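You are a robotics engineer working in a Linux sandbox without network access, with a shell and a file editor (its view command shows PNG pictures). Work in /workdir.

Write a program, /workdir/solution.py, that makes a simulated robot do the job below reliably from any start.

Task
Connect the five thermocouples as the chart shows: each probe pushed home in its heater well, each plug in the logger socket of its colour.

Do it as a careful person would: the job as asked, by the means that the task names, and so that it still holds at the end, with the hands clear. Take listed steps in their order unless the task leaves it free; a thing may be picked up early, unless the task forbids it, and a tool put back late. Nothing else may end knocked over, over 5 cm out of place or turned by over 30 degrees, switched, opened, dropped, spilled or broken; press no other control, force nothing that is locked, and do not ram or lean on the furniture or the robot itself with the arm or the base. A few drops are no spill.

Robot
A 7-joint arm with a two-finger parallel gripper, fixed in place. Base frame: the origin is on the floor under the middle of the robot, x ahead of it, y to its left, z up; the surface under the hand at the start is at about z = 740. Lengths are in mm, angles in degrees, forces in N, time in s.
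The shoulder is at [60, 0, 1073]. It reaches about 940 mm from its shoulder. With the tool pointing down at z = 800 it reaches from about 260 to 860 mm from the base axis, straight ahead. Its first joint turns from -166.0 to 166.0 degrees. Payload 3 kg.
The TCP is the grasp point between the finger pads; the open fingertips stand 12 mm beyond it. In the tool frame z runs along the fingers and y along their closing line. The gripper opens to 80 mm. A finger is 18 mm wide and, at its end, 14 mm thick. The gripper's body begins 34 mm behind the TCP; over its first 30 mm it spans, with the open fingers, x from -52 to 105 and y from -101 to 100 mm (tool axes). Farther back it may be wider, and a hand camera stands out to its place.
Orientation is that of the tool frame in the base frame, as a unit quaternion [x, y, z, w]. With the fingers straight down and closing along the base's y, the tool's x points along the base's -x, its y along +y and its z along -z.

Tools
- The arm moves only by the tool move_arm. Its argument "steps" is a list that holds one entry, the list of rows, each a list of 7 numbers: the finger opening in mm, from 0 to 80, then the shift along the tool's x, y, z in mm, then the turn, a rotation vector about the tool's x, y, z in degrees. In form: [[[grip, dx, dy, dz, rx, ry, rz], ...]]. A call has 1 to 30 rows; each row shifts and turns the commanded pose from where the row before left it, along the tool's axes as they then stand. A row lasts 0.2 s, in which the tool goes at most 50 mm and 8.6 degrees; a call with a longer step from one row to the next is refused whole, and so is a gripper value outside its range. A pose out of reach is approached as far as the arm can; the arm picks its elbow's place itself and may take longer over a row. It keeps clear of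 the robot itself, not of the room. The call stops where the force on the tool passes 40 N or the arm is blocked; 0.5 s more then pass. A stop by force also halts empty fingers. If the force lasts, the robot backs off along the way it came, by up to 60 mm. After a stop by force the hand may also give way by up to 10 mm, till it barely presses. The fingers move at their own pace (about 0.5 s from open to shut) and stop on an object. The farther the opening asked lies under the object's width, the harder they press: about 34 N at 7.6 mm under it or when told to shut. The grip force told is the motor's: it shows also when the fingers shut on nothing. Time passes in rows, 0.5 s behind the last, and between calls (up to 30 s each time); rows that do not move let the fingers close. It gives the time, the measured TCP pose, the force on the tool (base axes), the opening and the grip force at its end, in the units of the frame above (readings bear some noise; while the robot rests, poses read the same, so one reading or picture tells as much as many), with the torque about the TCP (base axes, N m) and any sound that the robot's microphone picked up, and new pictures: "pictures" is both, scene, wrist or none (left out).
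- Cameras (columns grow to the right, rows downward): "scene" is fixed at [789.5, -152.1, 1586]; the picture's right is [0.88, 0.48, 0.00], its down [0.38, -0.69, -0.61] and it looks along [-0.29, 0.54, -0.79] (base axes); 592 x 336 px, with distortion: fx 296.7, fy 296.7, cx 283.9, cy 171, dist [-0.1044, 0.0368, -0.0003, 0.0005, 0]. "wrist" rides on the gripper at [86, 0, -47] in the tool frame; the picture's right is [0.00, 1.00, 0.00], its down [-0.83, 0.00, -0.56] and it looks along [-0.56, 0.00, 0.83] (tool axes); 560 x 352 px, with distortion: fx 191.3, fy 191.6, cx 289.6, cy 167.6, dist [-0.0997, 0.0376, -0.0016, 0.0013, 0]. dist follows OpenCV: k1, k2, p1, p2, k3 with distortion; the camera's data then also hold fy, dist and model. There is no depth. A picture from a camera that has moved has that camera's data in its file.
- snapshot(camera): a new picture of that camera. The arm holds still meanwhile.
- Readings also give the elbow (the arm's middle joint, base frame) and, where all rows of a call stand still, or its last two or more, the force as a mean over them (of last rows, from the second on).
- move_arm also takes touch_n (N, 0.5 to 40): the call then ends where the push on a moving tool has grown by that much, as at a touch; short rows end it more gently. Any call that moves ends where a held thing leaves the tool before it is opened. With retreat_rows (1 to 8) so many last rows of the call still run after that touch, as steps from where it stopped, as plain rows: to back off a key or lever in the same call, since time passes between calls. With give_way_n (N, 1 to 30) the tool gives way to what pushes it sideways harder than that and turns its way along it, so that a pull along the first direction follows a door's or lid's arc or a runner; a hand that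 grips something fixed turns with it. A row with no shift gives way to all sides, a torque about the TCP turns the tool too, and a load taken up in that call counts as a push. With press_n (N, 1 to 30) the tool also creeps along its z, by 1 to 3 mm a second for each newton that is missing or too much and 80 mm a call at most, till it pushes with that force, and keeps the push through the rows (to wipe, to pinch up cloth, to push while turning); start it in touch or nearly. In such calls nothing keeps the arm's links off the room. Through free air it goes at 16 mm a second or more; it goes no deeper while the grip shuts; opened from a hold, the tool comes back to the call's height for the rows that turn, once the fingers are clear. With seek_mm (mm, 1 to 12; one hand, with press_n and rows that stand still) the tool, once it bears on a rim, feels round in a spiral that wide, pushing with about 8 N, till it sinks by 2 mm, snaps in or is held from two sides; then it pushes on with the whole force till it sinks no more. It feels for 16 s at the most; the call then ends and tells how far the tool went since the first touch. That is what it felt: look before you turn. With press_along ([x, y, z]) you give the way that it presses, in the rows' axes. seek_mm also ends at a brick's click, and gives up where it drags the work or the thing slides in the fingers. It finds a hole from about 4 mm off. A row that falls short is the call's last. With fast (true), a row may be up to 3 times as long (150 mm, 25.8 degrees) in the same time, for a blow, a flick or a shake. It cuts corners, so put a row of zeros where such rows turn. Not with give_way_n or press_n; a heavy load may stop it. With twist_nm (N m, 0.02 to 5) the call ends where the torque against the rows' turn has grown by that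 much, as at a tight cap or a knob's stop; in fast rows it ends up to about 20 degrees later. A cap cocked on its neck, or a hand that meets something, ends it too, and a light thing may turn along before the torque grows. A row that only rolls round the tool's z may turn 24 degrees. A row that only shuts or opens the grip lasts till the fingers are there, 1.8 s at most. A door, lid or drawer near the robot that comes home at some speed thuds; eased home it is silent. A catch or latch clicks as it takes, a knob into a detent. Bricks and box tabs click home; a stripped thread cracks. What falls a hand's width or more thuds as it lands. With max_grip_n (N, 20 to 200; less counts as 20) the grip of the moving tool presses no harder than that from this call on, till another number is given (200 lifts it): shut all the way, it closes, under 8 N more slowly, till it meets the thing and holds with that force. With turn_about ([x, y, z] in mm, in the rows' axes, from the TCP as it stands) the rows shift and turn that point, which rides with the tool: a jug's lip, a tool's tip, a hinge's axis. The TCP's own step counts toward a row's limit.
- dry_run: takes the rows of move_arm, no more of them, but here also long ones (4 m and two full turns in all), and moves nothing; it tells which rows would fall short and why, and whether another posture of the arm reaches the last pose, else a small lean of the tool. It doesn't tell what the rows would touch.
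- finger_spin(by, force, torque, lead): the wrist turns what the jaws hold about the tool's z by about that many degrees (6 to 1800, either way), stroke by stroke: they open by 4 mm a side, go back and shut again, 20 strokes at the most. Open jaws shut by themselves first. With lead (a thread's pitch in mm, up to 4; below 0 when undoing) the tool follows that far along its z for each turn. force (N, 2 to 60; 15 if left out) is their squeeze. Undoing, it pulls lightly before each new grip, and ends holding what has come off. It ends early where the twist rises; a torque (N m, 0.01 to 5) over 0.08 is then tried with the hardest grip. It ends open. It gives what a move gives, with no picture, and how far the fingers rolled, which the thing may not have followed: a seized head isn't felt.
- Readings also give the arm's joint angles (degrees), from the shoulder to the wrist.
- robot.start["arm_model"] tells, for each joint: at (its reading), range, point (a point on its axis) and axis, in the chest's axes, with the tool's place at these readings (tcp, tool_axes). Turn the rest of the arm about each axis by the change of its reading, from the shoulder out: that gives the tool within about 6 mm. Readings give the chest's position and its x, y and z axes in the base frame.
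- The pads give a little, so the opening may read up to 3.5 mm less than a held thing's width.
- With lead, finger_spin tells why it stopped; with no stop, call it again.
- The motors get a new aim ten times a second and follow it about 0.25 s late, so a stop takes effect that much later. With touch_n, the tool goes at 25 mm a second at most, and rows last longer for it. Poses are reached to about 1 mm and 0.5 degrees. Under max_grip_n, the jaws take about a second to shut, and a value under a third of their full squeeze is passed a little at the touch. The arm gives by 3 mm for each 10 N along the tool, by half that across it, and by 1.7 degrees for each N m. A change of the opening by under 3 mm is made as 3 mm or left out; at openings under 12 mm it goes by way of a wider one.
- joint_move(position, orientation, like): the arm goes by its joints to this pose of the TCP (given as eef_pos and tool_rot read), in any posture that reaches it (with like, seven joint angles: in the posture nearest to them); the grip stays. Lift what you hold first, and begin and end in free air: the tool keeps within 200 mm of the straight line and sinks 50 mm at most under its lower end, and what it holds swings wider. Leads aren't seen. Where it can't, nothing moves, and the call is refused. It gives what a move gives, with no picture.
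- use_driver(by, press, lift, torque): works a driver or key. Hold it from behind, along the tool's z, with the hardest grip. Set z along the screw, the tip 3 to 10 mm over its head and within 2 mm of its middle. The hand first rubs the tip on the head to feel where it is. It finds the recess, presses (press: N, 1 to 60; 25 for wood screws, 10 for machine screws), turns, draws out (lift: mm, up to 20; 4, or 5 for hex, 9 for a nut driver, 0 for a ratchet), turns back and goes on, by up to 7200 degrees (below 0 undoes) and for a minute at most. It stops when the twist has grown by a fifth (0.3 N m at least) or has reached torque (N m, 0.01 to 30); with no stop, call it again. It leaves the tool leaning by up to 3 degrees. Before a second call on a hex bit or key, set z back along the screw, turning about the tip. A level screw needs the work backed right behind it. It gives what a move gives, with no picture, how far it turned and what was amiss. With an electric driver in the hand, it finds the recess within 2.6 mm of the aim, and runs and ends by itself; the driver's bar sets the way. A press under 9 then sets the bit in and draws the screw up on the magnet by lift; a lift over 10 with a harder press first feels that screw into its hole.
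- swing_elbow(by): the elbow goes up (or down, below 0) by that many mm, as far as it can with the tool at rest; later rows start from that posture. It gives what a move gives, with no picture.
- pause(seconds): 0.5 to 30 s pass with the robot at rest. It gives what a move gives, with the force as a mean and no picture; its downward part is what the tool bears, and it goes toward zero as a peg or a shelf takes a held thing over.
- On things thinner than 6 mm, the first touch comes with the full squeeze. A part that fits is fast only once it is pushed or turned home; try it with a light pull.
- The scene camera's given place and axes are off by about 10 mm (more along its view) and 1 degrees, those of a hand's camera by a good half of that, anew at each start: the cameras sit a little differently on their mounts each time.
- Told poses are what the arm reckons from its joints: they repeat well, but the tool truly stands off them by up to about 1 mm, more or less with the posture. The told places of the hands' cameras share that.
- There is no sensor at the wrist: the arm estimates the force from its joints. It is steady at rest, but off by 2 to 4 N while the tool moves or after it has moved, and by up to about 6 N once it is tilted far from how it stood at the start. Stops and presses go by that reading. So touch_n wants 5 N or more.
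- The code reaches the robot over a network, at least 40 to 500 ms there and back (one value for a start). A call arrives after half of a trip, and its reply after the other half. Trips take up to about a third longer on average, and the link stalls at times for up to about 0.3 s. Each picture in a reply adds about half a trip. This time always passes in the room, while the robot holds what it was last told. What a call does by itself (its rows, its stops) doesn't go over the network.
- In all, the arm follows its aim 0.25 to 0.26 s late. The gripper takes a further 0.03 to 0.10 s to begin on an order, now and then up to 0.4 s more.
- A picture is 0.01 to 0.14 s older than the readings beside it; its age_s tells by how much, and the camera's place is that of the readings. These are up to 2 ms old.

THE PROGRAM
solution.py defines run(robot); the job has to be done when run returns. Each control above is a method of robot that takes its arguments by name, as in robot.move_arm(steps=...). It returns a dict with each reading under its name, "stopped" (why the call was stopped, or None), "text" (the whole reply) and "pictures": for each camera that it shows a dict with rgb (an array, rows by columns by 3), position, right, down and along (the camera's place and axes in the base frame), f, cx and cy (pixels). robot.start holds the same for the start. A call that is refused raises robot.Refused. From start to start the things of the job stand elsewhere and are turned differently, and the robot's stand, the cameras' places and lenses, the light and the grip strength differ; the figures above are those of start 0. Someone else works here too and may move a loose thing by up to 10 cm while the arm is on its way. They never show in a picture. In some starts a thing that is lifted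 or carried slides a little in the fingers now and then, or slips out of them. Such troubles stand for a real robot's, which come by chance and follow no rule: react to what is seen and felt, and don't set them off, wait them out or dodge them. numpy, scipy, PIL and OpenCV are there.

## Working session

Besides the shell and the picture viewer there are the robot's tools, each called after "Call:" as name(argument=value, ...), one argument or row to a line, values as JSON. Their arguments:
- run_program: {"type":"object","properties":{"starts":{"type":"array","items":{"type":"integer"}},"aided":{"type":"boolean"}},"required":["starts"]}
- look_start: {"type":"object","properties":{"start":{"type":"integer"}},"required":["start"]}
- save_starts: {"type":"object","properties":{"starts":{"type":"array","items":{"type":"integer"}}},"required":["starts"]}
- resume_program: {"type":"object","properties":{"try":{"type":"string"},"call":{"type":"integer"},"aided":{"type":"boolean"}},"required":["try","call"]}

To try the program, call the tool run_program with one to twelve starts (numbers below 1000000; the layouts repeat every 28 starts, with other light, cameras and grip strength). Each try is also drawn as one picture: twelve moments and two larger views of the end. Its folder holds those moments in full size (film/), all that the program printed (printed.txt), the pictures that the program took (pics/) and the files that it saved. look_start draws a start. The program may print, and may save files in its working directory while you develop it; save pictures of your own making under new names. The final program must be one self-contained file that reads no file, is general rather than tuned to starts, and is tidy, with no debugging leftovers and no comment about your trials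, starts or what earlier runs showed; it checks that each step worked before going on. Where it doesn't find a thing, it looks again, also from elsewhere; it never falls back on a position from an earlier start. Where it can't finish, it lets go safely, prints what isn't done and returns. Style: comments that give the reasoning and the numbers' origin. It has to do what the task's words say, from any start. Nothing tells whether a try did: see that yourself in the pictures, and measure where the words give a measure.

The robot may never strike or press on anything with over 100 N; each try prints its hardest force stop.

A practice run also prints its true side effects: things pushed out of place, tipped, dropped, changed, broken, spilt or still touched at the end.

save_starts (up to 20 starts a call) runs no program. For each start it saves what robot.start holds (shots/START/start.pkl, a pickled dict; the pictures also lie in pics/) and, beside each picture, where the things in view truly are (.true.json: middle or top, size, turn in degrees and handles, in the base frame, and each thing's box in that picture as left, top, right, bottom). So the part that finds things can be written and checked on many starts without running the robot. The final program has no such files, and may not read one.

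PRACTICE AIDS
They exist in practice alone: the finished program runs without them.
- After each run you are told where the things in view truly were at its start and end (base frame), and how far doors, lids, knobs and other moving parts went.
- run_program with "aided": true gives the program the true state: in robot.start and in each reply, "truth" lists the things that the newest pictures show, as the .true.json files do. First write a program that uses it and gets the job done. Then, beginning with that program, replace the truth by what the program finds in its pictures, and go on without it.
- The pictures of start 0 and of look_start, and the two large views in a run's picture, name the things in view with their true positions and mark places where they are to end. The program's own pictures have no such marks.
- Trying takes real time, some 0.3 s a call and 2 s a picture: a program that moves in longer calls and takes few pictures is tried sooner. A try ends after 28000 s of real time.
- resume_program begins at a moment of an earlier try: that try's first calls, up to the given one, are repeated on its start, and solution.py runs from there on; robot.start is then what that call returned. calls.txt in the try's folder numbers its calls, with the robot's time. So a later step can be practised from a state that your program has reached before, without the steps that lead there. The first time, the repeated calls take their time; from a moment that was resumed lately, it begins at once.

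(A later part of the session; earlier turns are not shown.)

View /workdir/v/a.png

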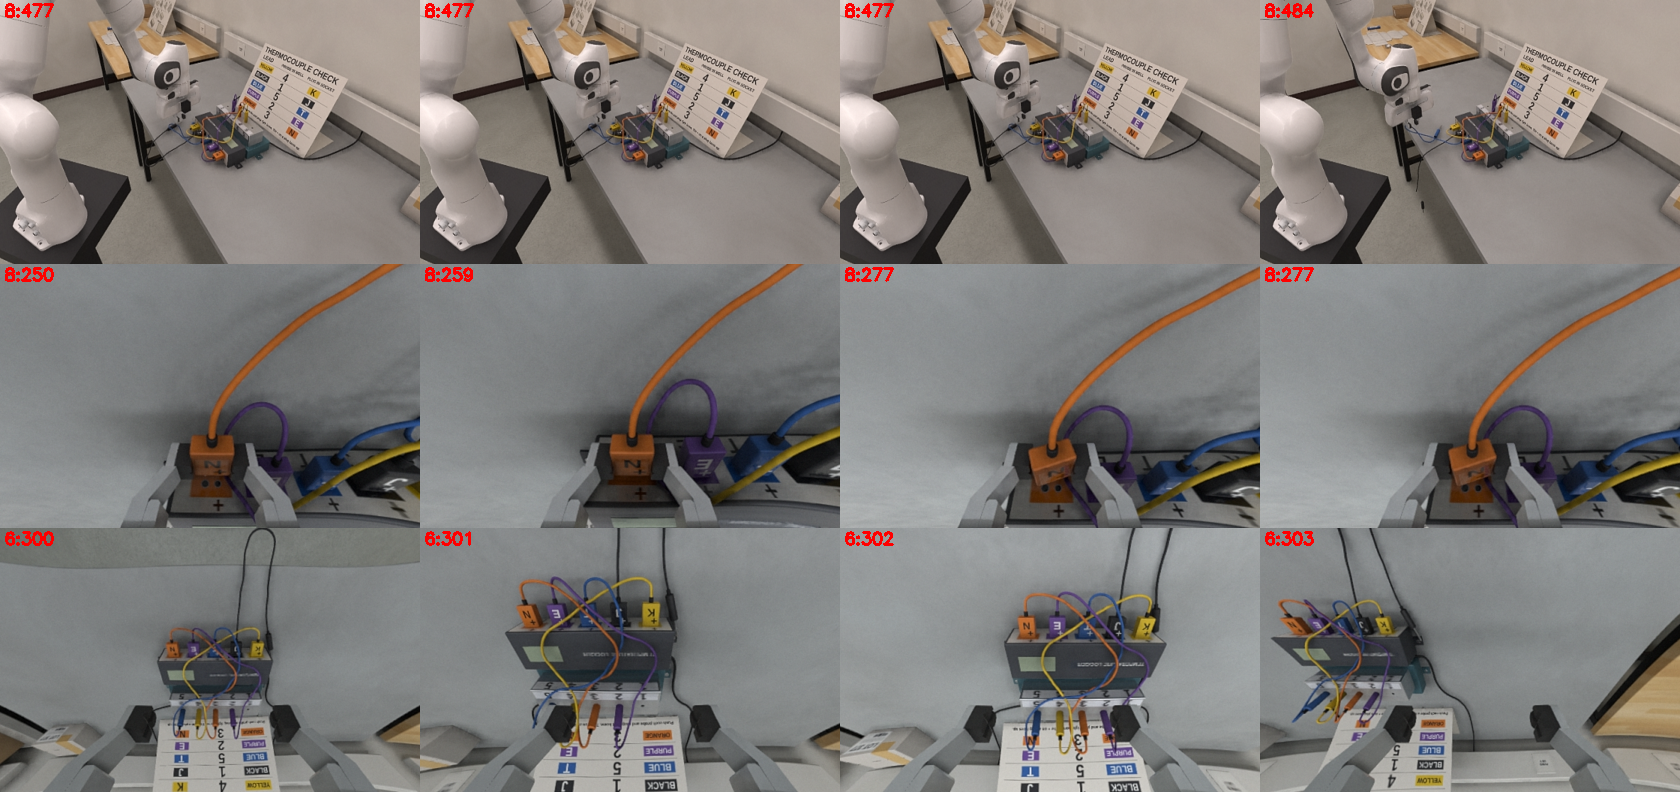

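```bash
cd /workdir && wc -l src/*.py && cat src/00_head.py src/10_camera.py src/20_arm.py
```

```text
  143 src/00_head.py
  109 src/10_camera.py
  110 src/20_arm.py
  270 src/30_bench.py
   88 src/35_room.py
  328 src/40_leads.py
  280 src/50_plan.py
  396 src/60_job.py
 1724 total
"""Connect five thermocouples: plugs into the logger, probes into the heater.

Lengths are in mm, angles in degrees, forces in N.
"""
import itertools

import cv2
import numpy as np
from scipy.optimize import least_squares, linear_sum_assignment
from scipy.spatial import cKDTree
from scipy.spatial.transform import Rotation

UP = np.array([0.0, 0.0, 1.0])

# From the robot's description.
TABLE_Z = 740.0
SHOULDER = np.array([60.0, 0.0, 1073.0])
CAMERA_IN_TOOL = np.array([86.0, 0.0, -47.0])
FINGER_TIP = 12.0          # the fingertips stand this far beyond the TCP
FINGER_HALF_WIDTH = 9.0

# Sizes of the equipment, triangulated from hand-camera pictures.
LOGGER_SIZE = (77.0, 256.0, 58.0)      # depth, width, height
SOCKET_PITCH, SOCKET_HEIGHT, PIN_GAP = 47.0, 36.0, 11.1
WELL_PITCH, WELL_HEIGHT = 42.0, 88.3
WELLS_BEHIND_FACE = 136.0              # only centres the search for the wells
TABLE_EDGE = -180.0                    # the bench top ends this far before the logger
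CHART_TILT = 28.0
CHART_ROWS = 211.0 - 39.5 * np.arange(5)          # up the board from its foot
CHART_LEAD, CHART_DIGIT, CHART_SOCKET = -143.0, -25.0, 119.0   # columns

# Hues of the lead colours once the grey bench is made neutral.
HUES = {"yellow": 48.0, "orange": 23.0, "blue": 214.0, "purple": 271.0}
HUE_RANGES = {"yellow": 13.0, "orange": 13.0, "blue": 17.0, "purple": 28.0}
SATURATIONS = {"yellow": 0.55, "orange": 0.55, "blue": 0.48, "purple": 0.36}
COLOURS = ("black",) + tuple(HUES)
MIN_MATCH = 0.5            # true outlines score 0.5 to 0.9
MIN_IMPRINT = 0.62         # a plug's print, read the right way round, scores more


class Trouble(Exception):
    """A step did not work; the caller looks again and tries another way."""


# ---------------------------------------------------------------- geometry

def unit(v):
    return np.asarray(v, float) / (np.linalg.norm(v) + 1e-12)


def level(azimuth):
    """Horizontal unit vector."""
    a = np.radians(azimuth)
    return np.array([np.cos(a), np.sin(a), 0.0])


def azimuth_of(v):
    return float(np.degrees(np.arctan2(v[1], v[0])))


def wrap(angle):
    return (angle + 180.0) % 360.0 - 180.0


def turn(rotation_vector):
    return Rotation.from_rotvec(np.radians(rotation_vector)).as_matrix()


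def turn_vector(matrix):
    return np.degrees(Rotation.from_matrix(matrix).as_rotvec())


def angle_between(a, b):
    return float(np.degrees(np.arccos(np.clip(unit(a) @ unit(b), -1, 1))))


def span(low, high, step):
    """Evenly spaced values from low to high, at most step apart."""
    return np.linspace(low, high, int(np.ceil(abs(high - low) / step - 1e-9)) + 1)


class Pose:
    """A frame: origin p, and its axes as the columns of R."""

    def __init__(self, p, R):
        self.p, self.R = np.array(p, float), np.array(R, float)

    def __matmul__(self, other):
        return Pose(self.p + self.R @ other.p, self.R @ other.R)

    def inverse(self):
        return Pose(-self.R.T @ self.p, self.R.T)

    def at(self, *local):
        return self.p + self.R @ np.array(local, float)

    def to_world(self, points):
        return np.asarray(points, float) @ self.R.T + self.p

    def to_local(self, points):
        return (np.asarray(points, float) - self.p) @ self.R

    def shifted(self, by):
        return Pose(self.p + by, self.R)

    @property
    def x(self):
        return self.R[:, 0]

    @property
    def y(self):
        return self.R[:, 1]

    @property
    def z(self):
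        return self.R[:, 2]


def upright(p, azimuth):
    """A frame with z up and x along the azimuth."""
    return Pose(p, turn(UP * azimuth))


def tool_axes(heading, lean=0.0, toward=None):
    """Fingers down and the camera looking along the heading; then the
    fingers are leaned toward an azimuth (the heading if none is given)."""
    toward = heading if toward is None else toward
    down = turn(UP * heading) @ np.diag([-1.0, 1.0, -1.0])
    return turn(level(toward - 90.0) * lean) @ down


def heading_and_lean(R):
    """Inverse of tool_axes; the lean comes as a rotation vector."""
    lean = unit(np.cross(-UP, R[:, 2])) * angle_between(-UP, R[:, 2])
    return azimuth_of(-(turn(-lean) @ R)[:, 0]), lean


def camera_pose(eye, heading, lean=0.0, toward=None):
    """The tool pose that puts the hand camera at eye."""
    R = tool_axes(heading, lean, toward)
    return Pose(eye - R @ CAMERA_IN_TOOL, R)


# ---------------------------------------------------------------- pictures

class View:
    """A picture with its camera. mount corrects the told camera pose."""

    def __init__(self, picture, mount=None, tool=None, opening=80.0):
        self.rgb = np.asarray(picture["rgb"], np.float32)
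        axes = np.array([picture[k] for k in ("right", "down", "along")], float).T
        left, _, right = np.linalg.svd(axes)
        self.told = Pose(picture["position"], left @ right)
        self.pose = self.told if mount is None else self.told @ mount
        self.focal = np.array([picture["f"], picture.get("fy", picture["f"])], float)
        self.centre = np.array([picture["cx"], picture["cy"]], float)
        self.dist = np.array(picture.get("dist", np.zeros(5)), float)
        self.tool, self.opening = tool, opening

    def normalised(self, points):
        """Pinhole coordinates; points behind the camera land far outside."""
        c = self.pose.to_local(points)
        n = np.clip(c[..., :2] / np.maximum(c[..., 2:], 1e-3), -4, 4)
        return np.where(c[..., 2:] > 1e-3, n, 4.0)

    def distorted(self, n):
        k1, k2, p1, p2, k3 = self.dist
        x, y = n[..., 0], n[..., 1]
        r2 = x * x + y * y
        radial = 1 + r2 * (k1 + r2 * (k2 + r2 * k3))
        bent = np.stack([x * radial + 2 * p1 * x * y + p2 * (r2 + 2 * x * x),
                         y * radial + 2 * p2 * x * y + p1 * (r2 + 2 * y * y)], -1)
        return bent * self.focal + self.centre

    def pixels(self, points):
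        return self.distorted(self.normalised(points))

    def sample(self, pixels, image=None):
        """Picture values at pixel positions of any shape; 0 off the picture."""
        image = self.rgb if image is None else image
        flat = np.clip(pixels, -9, 9999).reshape(-1, 2).astype(np.float32)
        count = len(flat)
        # remap takes maps of under 32767 columns, hence the folding.
        folded = np.resize(flat, (count // 512 + 1, 512, 2))
        values = cv2.remap(image, folded, None, cv2.INTER_LINEAR)
        tail = image.shape[2:]
        return values.reshape((-1,) + tail)[:count].reshape(pixels.shape[:-1] + tail)

    def at(self, points, image=None):
        return self.sample(self.pixels(points), image)


def grid(origin, across, down, xs, ys):
    """Points of a plane, laid out as a picture of len(ys) rows."""
    return origin + xs[None, :, None] * across + ys[:, None, None] * down


def hue_and_chroma(rgb):
    """Hue, and the spread of the channels. Mixing with grey keeps the hue."""
    flat = np.ascontiguousarray(rgb, np.float32).reshape(-1, 1, 3)
    hue = cv2.cvtColor(flat, cv2.COLOR_RGB2HSV)[..., 0].reshape(rgb.shape[:-1])
    return hue, rgb.max(-1) - rgb.min(-1)


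def name_colours(patches):
    """Names five white-balanced patches, each colour used once."""
    hue, chroma = hue_and_chroma(np.asarray(patches))
    strength = np.clip(chroma / 0.2, 0, 1)
    cost = np.stack([strength] + [1 - strength + np.abs(wrap(hue - h)) / 60
                                  for h in HUES.values()], 1)
    rows, columns = linear_sum_assignment(cost ** 2)
    if cost[rows, columns].max() > 0.8:
        raise Trouble("the five colours cannot be told apart")
    return [COLOURS[c] for c in columns]


def lettering(strokes, size, scale, thickness):
    """A template of white strokes, given from its middle, blurred as by the camera."""
    image = np.zeros(size, np.float32)
    middle = np.array(size[::-1]) // 2
    cv2.polylines(image, [np.int32(np.multiply(s, scale) + middle) for s in strokes], False, 1, thickness)
    return cv2.GaussianBlur(image, (0, 0), 1.5)


def best_match(image, template):
    """Normalised correlation: best score and where the template's middle lies."""
    scores = cv2.matchTemplate(np.float32(image), np.float32(template), cv2.TM_CCOEFF_NORMED)
    _, score, _, (column, row) = cv2.minMaxLoc(np.nan_to_num(scores))
    return score, (row + template.shape[0] // 2, column + template.shape[1] // 2)


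def find_hole(view, guess, across, down, radius, reach):
    """Middle of a dark round hole near guess on a plane, or None."""
    step = 0.25
    xs = span(-reach - radius - 2, reach + radius + 2, step)
    x, y = np.meshgrid(xs, xs)
    bright = view.at(grid(guess, across, down, xs, xs)).max(-1)
    blob = (cv2.GaussianBlur(bright, (0, 0), 0.6 * radius / step)
            - cv2.GaussianBlur(bright, (0, 0), radius / step))
    blob[np.hypot(x, y) > reach] = 0
    cx, cy = x.flat[blob.argmin()], y.flat[blob.argmin()]
    for _ in range(4):
        r = np.hypot(x - cx, y - cy)
        ground = np.median(bright[(r > radius + 1) & (r < radius + 2)])
        core = bright[r < 1.2].mean()
        if core >= 0.8 * ground:
            return None
        weight = np.clip(0.75 * ground + 0.25 * core - bright, 0, None) * (r < radius + 1.5)
        cx, cy = (weight * x).sum() / weight.sum(), (weight * y).sum() / weight.sum()
    return guess + cx * across + cy * down


# ---------------------------------------------------------------- the arm

def along_path(start, path, step, swing):
    """(pose, heading) from start on, at most step mm and swing degrees apart.
    A stop is a Pose, or (Pose, heading) to say which way round to turn."""
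    first, heading = start
    for stop in path:
        goal, wound = stop if isinstance(stop, tuple) else (stop, heading)
        (_, lean0), (facing, lean1) = heading_and_lean(first.R), heading_and_lean(goal.R)
        change = wound + wrap(facing - wound) - heading
        # The 1.15 covers the coupling of lean and heading.
        angle = 1.15 * np.hypot(change, np.linalg.norm(lean1 - lean0))
        count = int(np.ceil(max(np.linalg.norm(goal.p - first.p) / step, angle / swing) - 1e-6))
        for t in np.arange(1, count + 1) / max(count, 1):
            yield (Pose(first.p + t * (goal.p - first.p),
                        turn(lean0 + t * (lean1 - lean0)) @ tool_axes(heading + t * change)),
                   heading + t * change)
        first, heading = goal, heading + change


class Arm:
    """Moves along paths of poses and keeps the latest readings."""

    def __init__(self, robot):
        self.robot = robot
        self.mount = Pose(np.zeros(3), np.eye(3))
        self.grip = float(np.clip(robot.start["gripper_width"], 0, 80))
        self.heading = 0.0
        self.heard = ""
        self.take(robot.start)
        # The last joint reads 0 when the camera looks away from the shoulder.
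        turned = azimuth_of(self.pose.p - SHOULDER) - self.joints[6]
        self.heading = turned + wrap(self.heading - turned)

    def take(self, reply):
        self.reply = reply
        self.pose = Pose(reply["eef_pos"], Rotation.from_quat(reply["tool_rot"]).as_matrix())
        self.force = np.array(reply["wrist_force"], float)
        self.opening = float(reply["gripper_width"])
        self.joints = np.array(reply["joint angles"], float)
        # The heading is not wrapped: it tells which way round the wrist is wound.
        self.heading += wrap(heading_and_lean(self.pose.R)[0] - self.heading)
        self.heard += str(reply.get("heard") or "")

    @property
    def here(self):
        return self.pose, self.heading

    def rows(self, path, step, swing):
        poses = [self.pose] + [pose for pose, _ in along_path(self.here, path, step, swing)]
        steps = [a.inverse() @ b for a, b in zip(poses, poses[1:])]
        return [[float(self.grip)] + s.p.tolist() + turn_vector(s.R).tolist() for s in steps]

    def move(self, *path, step=45.0, swing=8.4, settle=0, pictures="none", **options):
        """Follows the path; returns why it was stopped, or None."""
        rows = self.rows(path, step, swing)
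        rows += [[float(self.grip)] + [0.0] * 6] * max(settle, not rows)
        # 20 rows turn by under 180 degrees, so take() can follow the winding.
        size = 20 if np.abs(np.array(rows)[:, 4:]).sum() > 150 else 30
        for first in range(0, len(rows), size):
            last = first + size >= len(rows)
            self.take(self.robot.move_arm(steps=[rows[first:first + size]],
                                          pictures=pictures if last else "none", **options))
            if self.reply["stopped"]:
                break
        return self.reply["stopped"]

    def can_follow(self, *path):
        for coarse in (1, 2, 3, 5, 9):
            rows = self.rows(path, 50.0 * coarse, 8.4 * coarse)
            if len(rows) <= 30:
                break
        try:
            reply = self.robot.dry_run(steps=[rows])
        except self.robot.Refused:
            return False
        return "row" not in str(reply.get("would fall short") or "")

    def repose(self, pose, heading, roll=0.0):
        """Rows let the elbow drift sideways, till the joints run into their
        limits. This goes to a pose with the elbow up and the forearm rolled
        about as asked; it needs free air. False if the arm cannot."""
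        outward = azimuth_of(pose.p - SHOULDER)
        try:
            self.take(self.robot.joint_move(
                position=pose.p.tolist(), orientation=Rotation.from_matrix(pose.R).as_quat().tolist(),
                like=[outward, 15.0, 0.0, 120.0, float(roll), 40.0, float(outward - heading - roll)]))
        except self.robot.Refused:
            return False
        self.heading = heading + wrap(self.heading - heading)
        return True

    def set_grip(self, opening, **options):
        self.grip = float(opening)
        self.move(settle=1, **options)

    def look(self, *path):
        """A hand-camera view at the path's end. Two still rows let the arm
        come to rest, as a picture is older than the pose told with it."""
        if self.move(*path, settle=2, pictures="wrist"):
            raise Trouble("the hand met something on its way to a viewpoint")
        return self.view()

    def view(self):
        picture = (self.reply.get("pictures") or {}).get("wrist")
        if picture is None:
            picture = self.robot.snapshot(camera="wrist")["pictures"]["wrist"]
        return View(picture, self.mount, self.pose, self.opening)
```

```bash
cd /workdir && cat src/35_room.py src/40_leads.py
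```

```text
# ---------------------------------------------------------------- room to move

class Box:
    """A solid between two corners in a frame."""

    def __init__(self, frame, low, high):
        low, high = np.array(low, float), np.array(high, float)
        self.pose = Pose(frame.to_world((low + high) / 2), frame.R)
        self.half = np.abs(high - low) / 2

    def distance(self, points):
        """From the surface; below 0 inside."""
        beyond = np.abs(self.pose.to_local(points)) - self.half
        return np.linalg.norm(np.maximum(beyond, 0), axis=-1) + np.minimum(beyond.max(-1), 0)

    def depth(self, eye, rays, margin=0.0):
        """How far each ray runs before it meets the box; inf if it misses."""
        start, way = self.pose.to_local(eye), rays @ self.pose.R + 1e-9
        near, far = -np.inf, np.inf
        for k in range(3):
            middle, half = -start[k] / way[..., k], (self.half[k] + margin) / np.abs(way[..., k])
            near, far = np.maximum(near, middle - half), np.minimum(far, middle + half)
        return np.where((near < far) & (far > 0), near, np.inf)


def fixtures(bench):
    """The equipment as boxes."""
    depth, width, height = LOGGER_SIZE
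    board = bench.chart @ Pose(np.zeros(3), turn([0, CHART_TILT, 0]))
    return {"logger": Box(bench.logger, (0, -width / 2, 0), (depth, width / 2, height)),
            "logger lugs": Box(bench.logger, (28, -152, 0), (54, 152, 5)),
            "cord outlet": Box(bench.logger, (depth, width / 2, 0), (depth + 42, width / 2 + 26, 8)),
            "heater base": Box(bench.heater, (-58, -129, 0), (51, 129, 42)),
            "heater lugs": Box(bench.heater, (-13, -152, 0), (13, 152, 5)),
            "heater": Box(bench.heater, (-39, -116, 0), (33, 116, WELL_HEIGHT)),
            "chart": Box(board, (-3, -215, 0), (110, 215, 305))}


def slab(xs, ys, z, step=11.0):
    return np.array([(x, y, z) for x in span(*xs, step) for y in span(*ys, step)])


def finger_points(opening):
    """The fingers in the tool frame; they thicken from 14 to 26 mm upward."""
    return np.concatenate([
        slab((-FINGER_HALF_WIDTH, FINGER_HALF_WIDTH), side * (opening / 2 + np.array([0, thick])), z, 7)
        for side in (1, -1) for z, thick in ((FINGER_TIP, 14), (3, 14), (-6, 15), (-20, 22), (-32, 26))])


# The rest of the hand in the tool frame, in slices: the described envelope,
# filled in from scene pictures of the hand.
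HAND_POINTS = np.concatenate(
    [slab((-half, half), (-102, 102), z)                                   # body
     for z, half in ((-34, 13), (-42, 20), (-56, 24), (-70, 26), (-85, 30), (-100, 32))]
    + [slab((-54, -25), (-21, 21), z) for z in (-44, -60, -75, -90)]       # cable box
    + [slab(xs, (-17, 17), z)                                              # camera
       for z, xs in ((-51, (98, 105)), (-61, (86, 110)), (-71, (72, 117)), (-88, (35, 95)))]
    + [slab((-50, 50), (-50, 50), z, 25) for z in (-125, -160, -200, -250)])   # wrist


def in_reach(pose, spare=20.0):
    """The wrist joint lies 207 mm behind the TCP and 88 mm off the tool's
    axis (from arm_model); the stretched arm gets it 715 mm from the shoulder."""
    flange = pose.at(0, 0, -207) - SHOULDER
    along = flange @ pose.z
    return 190 < np.hypot(along, np.linalg.norm(flange - along * pose.z) - 88) < 715 - spare


def winding(pose):
    """The unwrapped heading at which the last joint (-209 to 119 degrees)
    gives this pose with some room to spare, or None. A hand that leans far
    gets the missing angle from the roll of the forearm."""
    outward = azimuth_of(pose.at(0, 0, -207) - SHOULDER)
    heading, lean = heading_and_lean(pose.R)
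    beyond = wrap(heading - outward - 21) - 24
    return outward + 45 + beyond if beyond > -156 or np.linalg.norm(lean) > 40 else None


def upright_stop(place, heading):
    """The nearest (pose, heading) with the fingers down that the arm can take."""
    outward = azimuth_of(place - SHOULDER)
    heading = float(np.clip(heading, outward - 108, outward + 198))
    pose = Pose(place, tool_axes(heading))
    while not in_reach(pose) and (pose.p - SHOULDER) @ level(outward) > 400:
        pose = pose.shifted(-10 * level(outward))
    return pose, heading


# ---------------------------------------------------------------- the leads

class Shape:
    """The coloured body of a plug or probe. Its frame lies in its middle,
    with x toward the metal nose (pins or tip) and the cable at the other end."""

    def __init__(self, name, half, nose, outline):
        self.name, self.half, self.nose = name, np.array(half), nose
        self.corners = np.array(outline, float)


RELIEF, RELIEF_RADIUS, PIN_RADIUS = 8.0, 3.5, 2.0
CABLE_RADIUS, CABLE_LENGTH = 1.75, 400.0
# Sizes from hand-camera pictures; the edges are rounded by about a millimetre.
PLUG = Shape("plug", (17.0, 12.5, 6.5), 15.0,
             [np.multiply(signs, np.array([16.2, 11.7, 5.7]) + 0.8 * face)
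              for signs in itertools.product((1, -1), repeat=3) for face in np.eye(3)])
PROBE = Shape("probe", (22.5, 7.0, 7.0), 36.0,
              [(end * x, r * np.cos(a), r * np.sin(a)) for end in (1, -1)
               for x, r in ((22.5, 6.2), (21.7, 7.0)) for a in np.radians(np.arange(0, 360, 15))])

# The top of a plug bears a + and the thermocouple type that goes with its
# colour: (white or dark ink, strokes), in mm with the pins pointing up.
PLUS = [[(-9, -8), (-1, -8)], [(-5, -12), (-5, -4)]]
LETTERS = {"black": (1, [[(-1, -1), (3, -1), (3, 8), (0, 10), (-4, 8)]]),
           "orange": (-1, [[(-4, 10), (-4, 0), (4, 10), (4, 0)]]),
           "yellow": (-1, [[(-4, -1), (-4, 10)], [(3, -1), (-2, 4), (4, 10)]]),
           "blue": (1, [[(-4, -1), (4, -1)], [(0, -1), (0, 10)]]),
           "purple": (1, [[(4, -1), (-4, -1), (-4, 10), (4, 10)], [(-4, 4.5), (3, 4.5)]])}
FREE_ENOUGH = 200.0
TRACE_STEP = 5.0


class Part:
    """A plug or probe as seen. match is 1 where its outline fits perfectly;
    free is the length from its nose on that no other lead lies on."""

    def __init__(self, colour, shape, pose, match=0.0):
        self.colour, self.shape, self.pose, self.match = colour, shape, pose, match
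        self.free = FREE_ENOUGH

    @property
    def tail(self):
        return self.pose.at(-self.shape.half[0] - RELIEF, 0, 0)

    def reversed(self):
        return Part(self.colour, self.shape, self.pose @ upright(np.zeros(3), 180), self.match)

    def box(self):
        return Box(self.pose, -self.shape.half - [RELIEF, 0, 0], self.shape.half)


class Sight:
    """One hand-camera view, sorted into how much each pixel looks like each
    lead (0 to 1; NaN where the view cannot tell)."""

    def __init__(self, view, bench):
        self.view = view
        rows, columns = view.rgb.shape[:2]
        pixels = np.dstack(np.meshgrid(np.arange(columns), np.arange(rows))).astype(float)
        flat = (pixels - view.centre) / view.focal
        for _ in range(6):
            flat += 0.8 * (pixels - view.distorted(flat)) / view.focal
        eye, rays = view.pose.p, np.dstack([flat, np.ones((rows, columns))]) @ view.pose.R.T

        def shows(box, margin):
            return np.isfinite(box.depth(eye, rays, margin))

        on = {name: shows(box, 2.0) for name, box in fixtures(bench).items()}
        inner = view.opening / 2
        hand = shows(Box(view.tool, (-30, -104, -100), (20, 104, -34)), 1.0)
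        for side in (1, -1):
            hand |= shows(Box(view.tool, (-10, side * inner, -9), (10, side * (inner + 14), 12)), 1.0)
            hand |= shows(Box(view.tool, (-10, side * (inner + 4), -34), (10, side * (inner + 27), -6)), 1.0)
        ground = bench.logger.to_local(
            eye + rays * ((eye[2] - TABLE_Z) / np.maximum(-rays[..., 2:], 1e-3)))
        near = (ground[..., 0] < 380) & (np.abs(ground[..., 1]) < 640)
        table = near & (ground[..., 0] > TABLE_EDGE) & ~hand & ~np.any(list(on.values()), 0)

        # The grey top gives the white balance and, smoothed, the local light.
        if table.mean() > 0.08:
            bench.grey = np.median(view.rgb[table], 0)
        rgb = view.rgb / bench.grey
        hue, chroma = hue_and_chroma(rgb)
        grey, strength = rgb.mean(-1), chroma / (rgb.max(-1) + 0.15)
        bare = np.float32(table & (strength < 0.1) & (grey > 0.6))
        light = ((cv2.GaussianBlur(grey * bare, (0, 0), 14) + 1e-3)
                 / (cv2.GaussianBlur(bare, (0, 0), 14) + 1e-3))
        self.rgb = rgb
        # Black has a third of the top's brightness; shadows keep over three quarters.
        self.looks = {name: np.clip((strength - 0.07) / (SATURATIONS[name] - 0.07), 0, 1)
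                      * np.clip((HUE_RANGES[name] - np.abs(wrap(hue - middle))) / 4 + 0.5, 0, 1)
                      for name, middle in HUES.items()}
        self.looks["black"] = (np.clip((0.82 - grey / light) / 0.38, 0, 1)
                               * np.clip((0.3 - strength) / 0.12, 0, 1))
        for name, image in self.looks.items():
            y = (2 - bench.socket_of[name]) * SOCKET_PITCH
            patch = Box(bench.logger, (0, y - 18, SOCKET_HEIGHT - 11), (0, y + 18, SOCKET_HEIGHT + 11))
            hidden = ~table if name == "black" else (on["chart"] & ~on["heater"]) | shows(patch, 1.5)
            image[hidden | hand] = np.nan
            self.looks[name] = np.float32(image)

    def sample(self, colour, pixels):
        rows, columns = self.rgb.shape[:2]
        inside = ((pixels >= 0) & (pixels <= [columns - 1, rows - 1])).all(-1)
        return np.where(inside, self.view.sample(pixels, self.looks[colour]), np.nan)

    def outline(self, shape, pose):
        """Points on the body's outline (in its frame), their pixels and normals."""
        corners = self.view.pixels(pose.to_world(shape.corners))
        ring = cv2.convexHull(np.float32(corners), returnPoints=False).ravel()
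        ring = np.r_[ring, ring[0]]
        sides = np.diff(corners[ring], axis=0)
        lengths = np.linalg.norm(sides, axis=1) + 1e-6
        around = np.r_[0, np.cumsum(lengths)]
        stations = (np.arange(64) + 0.5) / 64 * around[-1]
        points = np.stack([np.interp(stations, around, c) for c in shape.corners[ring].T], 1)
        side = np.searchsorted(around, stations) - 1
        normals = sides[side, ::-1] * [1, -1] / lengths[side, None]
        return points, self.view.pixels(pose.to_world(points)), normals

    def edges(self, part, reach):
        """Where the part's colour ends, within reach pixels of its outline:
        the outline's points, the edge pixels, the normals and the contrasts."""
        points, pixels, normals = self.outline(part.shape, part.pose)
        offsets = np.arange(-reach - 2.5, reach + 2.6, 0.5)
        profile = self.sample(part.colour, pixels[:, None] + offsets[:, None] * normals[:, None])
        windows = np.lib.stride_tricks.sliding_window_view(profile, 11, axis=1)
        steps = (windows * np.repeat([0.25, 0, -0.25], [4, 3, 4])).sum(-1)
        best = np.nan_to_num(steps - 0.03 * np.abs(offsets[5:-5]), nan=-9).argmax(1)
        each = np.arange(len(best))
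        falls = np.clip(-np.diff(windows[each, best], axis=1), 0, None) ** 2 + 1e-6
        shift = offsets[5 + best] + falls @ np.arange(-2.25, 2.5, 0.5) / falls.sum(1)
        known = np.isfinite(steps[:, steps.shape[1] // 2])
        return (points[known], (pixels + shift[:, None] * normals)[known], normals[known],
                np.clip(steps[each, best][known], 0, 1))

    def standing_out(self, seat):
        """How far a probe stands out of its well, by the top of its handle
        seen from the side; None if it is not there. Its colour is sampled on
        the spot, as it may be in the hand's shadow."""
        pose, (length, radius, _) = seat.pose, PROBE.half
        xs, ys = span(-13, 13, 0.25), span(-length - 12, 12, 0.25)
        rgb = self.view.at(grid(pose.p, unit(np.cross(pose.x, pose.p - self.view.pose.p)), pose.x, xs, ys), self.rgb)
        own = np.median(rgb[abs(ys) < 12][:, abs(xs) < 4], (0, 1))
        unlike = np.clip(np.linalg.norm(np.log((rgb + 0.17) / (own + 0.17)), axis=-1), 0, 1)
        x, y = np.meshgrid(span(-10, 10, 0.25), span(-4, 12, 0.25))
        body = (abs(x) < radius) & (y > 0) | (abs(x) < RELIEF_RADIUS) & (seat.colour == "black")
        score, (row, _) = best_match(unlike[ys < -7], cv2.GaussianBlur(np.float32(~body), (0, 0), 2))
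        # The rounded edge makes the top look a millimetre lower than it is.
        return float(y.mean() - ys[row] - length + 1) if score > 0.6 and own.min() < 0.55 else None


def fit_part(sights, guess, slack, reaches):
    """Moves a part till its outline lies on the edges seen. slack is how far
    the guess may be off along and about its own axes."""
    slack = np.array(slack, float)
    part, v = Part(guess.colour, guess.shape, guess.pose), np.zeros(6)

    def moved(v):
        return guess.pose @ Pose(v[:3], turn(v[3:]))

    for reach in reaches:
        found = [(sight.view, *sight.edges(part, reach)) for sight in sights]

        def misfit(v):
            pose = moved(v)
            return np.concatenate([((view.pixels(pose.to_world(points)) - edge) * normals).sum(1)
                                   for view, points, edge, normals, _ in found])

        contrast = np.concatenate([f[-1] for f in found])
        for _ in range(3):
            errors = misfit(v)
            slopes = np.stack([(misfit(v + 0.01 * d) - errors) / 0.01 for d in np.eye(6)], 1)
            weights = contrast ** 2 / (1 + (errors / (0.25 * reach + 0.2)) ** 2)
            v = v - np.linalg.solve(slopes.T * weights @ slopes + np.diag(slack ** -2),
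                                    slopes.T @ (weights * errors) + v / slack ** 2)
        part.pose = moved(v)
    contrast = np.concatenate([sight.edges(part, 0.5)[-1] for sight in sights])
    # An outline that is mostly hidden proves little.
    part.match = float(contrast.sum() / max(len(contrast), 32 * min(len(sights), 3)))
    return part


class Scene:
    """The leads as several views taken together show them."""

    def __init__(self, sights, bench):
        self.sights, self.bench = sights, bench

    def looks(self, colour, points, unknown=0.0, beside=None):
        """How much the points look like a lead in all views that show them
        (beside a box, if one is given). One view tells no depth, so above the
        table it takes two."""
        values = np.array([s.sample(colour, s.view.pixels(points)) for s in self.sights])
        if beside is not None:
            eyes = [s.view.pose.p for s in self.sights]
            values[np.isfinite([beside.depth(eye, points - eye, 2.0) for eye in eyes])] = np.nan
        count = np.isfinite(values).sum(0)
        mean = np.nansum(np.sqrt(np.abs(values)), 0) / np.maximum(count, 1)
        return np.where(count > (points[..., 2] > TABLE_Z + 9), mean ** 2, unknown)

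    def spots(self, colour, shape, height):
        """Poses of the most likely bodies lying level at this height."""
        step, logger = 2.0, self.bench.logger
        plane = grid(logger.at(0, 0, height), logger.x, logger.y,
                     span(TABLE_EDGE - 20, 330, step), span(-620, 620, step))
        seen = np.float32(self.looks(colour, plane))
        x, y = np.meshgrid(*[step * np.arange(-16, 17)] * 2)
        yaws, scores = np.arange(0, 180, 10), []
        for yaw in yaws:
            c, s, _ = level(yaw)
            beyond = np.maximum(abs(c * x + s * y) - shape.half[0], abs(c * y - s * x) - shape.half[1])
            # The middle of a plug is left out, as its letter is printed there.
            rim, around = (beyond < -0.5) & (beyond > -7.5), (beyond > 3) & (beyond < 7)
            scores.append(cv2.filter2D(seen, -1, np.float32(rim / rim.sum() - around / around.sum())))
        scores = np.array(scores)
        for _ in range(8):
            k, row, column = np.unravel_index(scores.argmax(), scores.shape)
            if scores[k, row, column] < 0.3:
                return
            yield upright(plane[row, column], azimuth_of(logger.x) + yaws[k])
            alike = np.abs(wrap(2 * (yaws - yaws[k]))) < 90
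            scores[alike[:, None, None] & (np.linalg.norm(plane - plane[row, column], axis=-1) < 18)] = 0

    def fit(self, colour, shape, pose):
        slack = (9, 9, 6, 2 if shape is PLUG else 0.01, 12 if pose.p[2] > TABLE_Z + 15 else 2, 20)
        part = fit_part(self.sights, Part(colour, shape, pose), slack, (4, 3, 2, 1.5))
        # Shading biases the height by up to 2.5 mm; what is that near the table lies on it.
        flat = upright(part.pose.p * [1, 1, 0] + UP * (TABLE_Z + shape.half[2]), azimuth_of(part.pose.x))
        if abs(part.pose.p[2] - flat.p[2]) < 3 and angle_between(part.pose.z, UP) < 4:
            part = fit_part(self.sights, Part(colour, shape, flat), (3, 3, 0.01, 0.01, 0.01, 3), (2, 1.5))
        return part

    def find(self, colour, shape):
        """The part on the table, else on top of the equipment, else None."""
        other = PROBE if shape is PLUG else PLUG
        for floor in (0.0, LOGGER_SIZE[2], WELL_HEIGHT, 20.0, 41.0):
            spots = list(self.spots(colour, shape, floor + shape.half[2]))
            fits = [self.fit(colour, shape, pose) for pose in spots]
            if shape is PLUG:
                read = [(self.imprint(way), way) for part in fits if part.match > 0.35
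                        for way in (part, part.reversed())]
                read = [(score + way.match, way) for score, way in read if score > MIN_IMPRINT]
                if read:
                    return max(read, key=lambda pair: pair[0])[1]
                on_edge = Pose(UP * (shape.half[1] - shape.half[2]), turn([90, 0, 0]))
                fits += [self.fit(colour, shape, pose @ on_edge) for pose in spots]
            for part in sorted(fits, key=lambda part: -part.match):
                if (part.match > MIN_MATCH and part.pose.p[2] > TABLE_Z + 2 and not self.is_cord(part)
                        and part.match > self.fit(colour, other, part.pose).match):
                    return max((part, part.reversed()), key=self.tail_evidence)
        return None

    def is_cord(self, part):
        """A mains cord with a shadow beside it fills a black probe's outline,
        but it runs on as dark at both ends; a metal tip is over twice as bright."""
        band = grid(part.pose.p, part.pose.x, np.cross(UP, part.pose.x), span(-31, 31, 31), span(-9, 9, 1))
        back, body, front = 0.01 + np.array([s.view.at(band, s.rgb).max(-1).min(0) for s in self.sights]).T
        return part.colour == "black" and part.match < 0.8 and np.median(np.maximum(back, front) / body) < 1.75

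    def imprint(self, plug, play=1.5):
        """How well a plug's upper face shows its print, in the two best views."""
        ink, letter = LETTERS[plug.colour]
        template = ink * lettering(PLUS + letter, (55, 39), 2, 4)
        face = grid(plug.pose.at(0, 0, PLUG.half[2]), -plug.pose.y, -plug.pose.x,
                    span(-9.5 - play, 9.5 + play, 0.5), span(-13.5 - play, 13.5 + play, 0.5))
        return float(np.mean(sorted(best_match(s.view.at(face).mean(-1), template)[0]
                                    for s in self.sights)[-2:]))

    def tail_evidence(self, part):
        """The body is the same both ways; the black strain relief and the
        cable behind it mark its back end."""
        relief = part.tail + part.pose.x * np.array([[2.0], [4.0]])
        return self.looks("black", relief, 0.4).mean() + 3 * self.follow(part, 60)[1].mean()

    def follow(self, part, length):
        """Traces the cable from a part step by step, keeping the 150 best
        smooth curves. Returns the best one and how well each point is seen."""
        step, lowest = TRACE_STEP, TABLE_Z + CABLE_RADIUS
        bends = np.radians([(a, b) for a in (-30, -16, -7, 0, 7, 16, 30) for b in (-22, -8, 0, 8, 22)])
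        paths, ways = part.tail[None, None], -part.pose.x[None]
        seen, totals = np.ones((1, 1)), np.zeros(1)
        for _ in range(int(length / step)):
            left = np.cross(UP + 1e-3, ways)
            left /= np.linalg.norm(left, axis=1, keepdims=True)
            turned = (ways[:, None] + bends[:, :1] * left[:, None]
                      + bends[:, 1:] * np.cross(ways, left)[:, None]).reshape(-1, 3)
            parent = np.repeat(np.arange(len(ways)), len(bends))
            ends = paths[parent, -1]
            turned[:, 2] = np.maximum(turned[:, 2], (lowest - ends[:, 2]) / step)
            turned /= np.linalg.norm(turned, axis=1, keepdims=True)
            ends = ends + step * turned
            looks = self.looks(part.colour, ends, 0.12)
            gain = (np.sqrt(looks) - 2.0 * (1 - (turned * ways[parent]).sum(1))
                    - 0.012 * np.minimum(ends[:, 2] - lowest, 6))
            order = np.argsort(-(totals[parent] + gain))
            cells = np.round(np.c_[ends / 1.5, turned * 4][order]) @ (41.0 ** np.arange(6))
            keep = order[np.sort(np.unique(cells, return_index=True)[1])[:150]]
            paths = np.concatenate([paths[parent[keep]], ends[keep, None]], 1)
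            seen = np.c_[seen[parent[keep]], looks[keep]]
            ways, totals = turned[keep], totals[parent[keep]] + gain[keep]
        return paths[0], seen[0]

    def cable(self, part):
        """The cable from a part, up to where 40 mm of it are not seen."""
        points, seen = self.follow(part, CABLE_LENGTH - 30)
        good = np.flatnonzero(seen > 0.2)
        gaps = np.flatnonzero(np.diff(good) > 8)
        last = good[gaps[0] if len(gaps) else -1]
        return points[:last + 1], seen[:last + 1]

    def free_length(self, part):
        """The length from the nose to the first lead that lies on top: at a
        crossing the upper colour is the one seen."""
        half, nose = part.shape.half, part.shape.nose
        xs = span(half[0] + nose, -half[0] - RELIEF, 1.0)
        ridge = part.pose.p + xs[:, None] * part.pose.x + UP * np.where(abs(xs) < half[0], half[2] + 2, 4)[:, None]
        cable, _ = self.follow(part, FREE_ENOUGH - len(xs))
        stations = span(0, len(cable) - 1, 0.2)
        line = np.r_[ridge, np.stack([np.interp(stations, np.arange(len(cable)), c) for c in cable.T], 1) + UP]
        others = {name: self.looks(name, line) for name in COLOURS if name != part.colour}
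        if "black" in others:
            others["black"][:len(xs) + 3] = 0      # print, relief and shadows are dark, too
        above = np.flatnonzero(np.max(list(others.values()), 0) > self.looks(part.colour, line) + 0.3)
        return float(above[0]) if len(above) else FREE_ENOUGH
```

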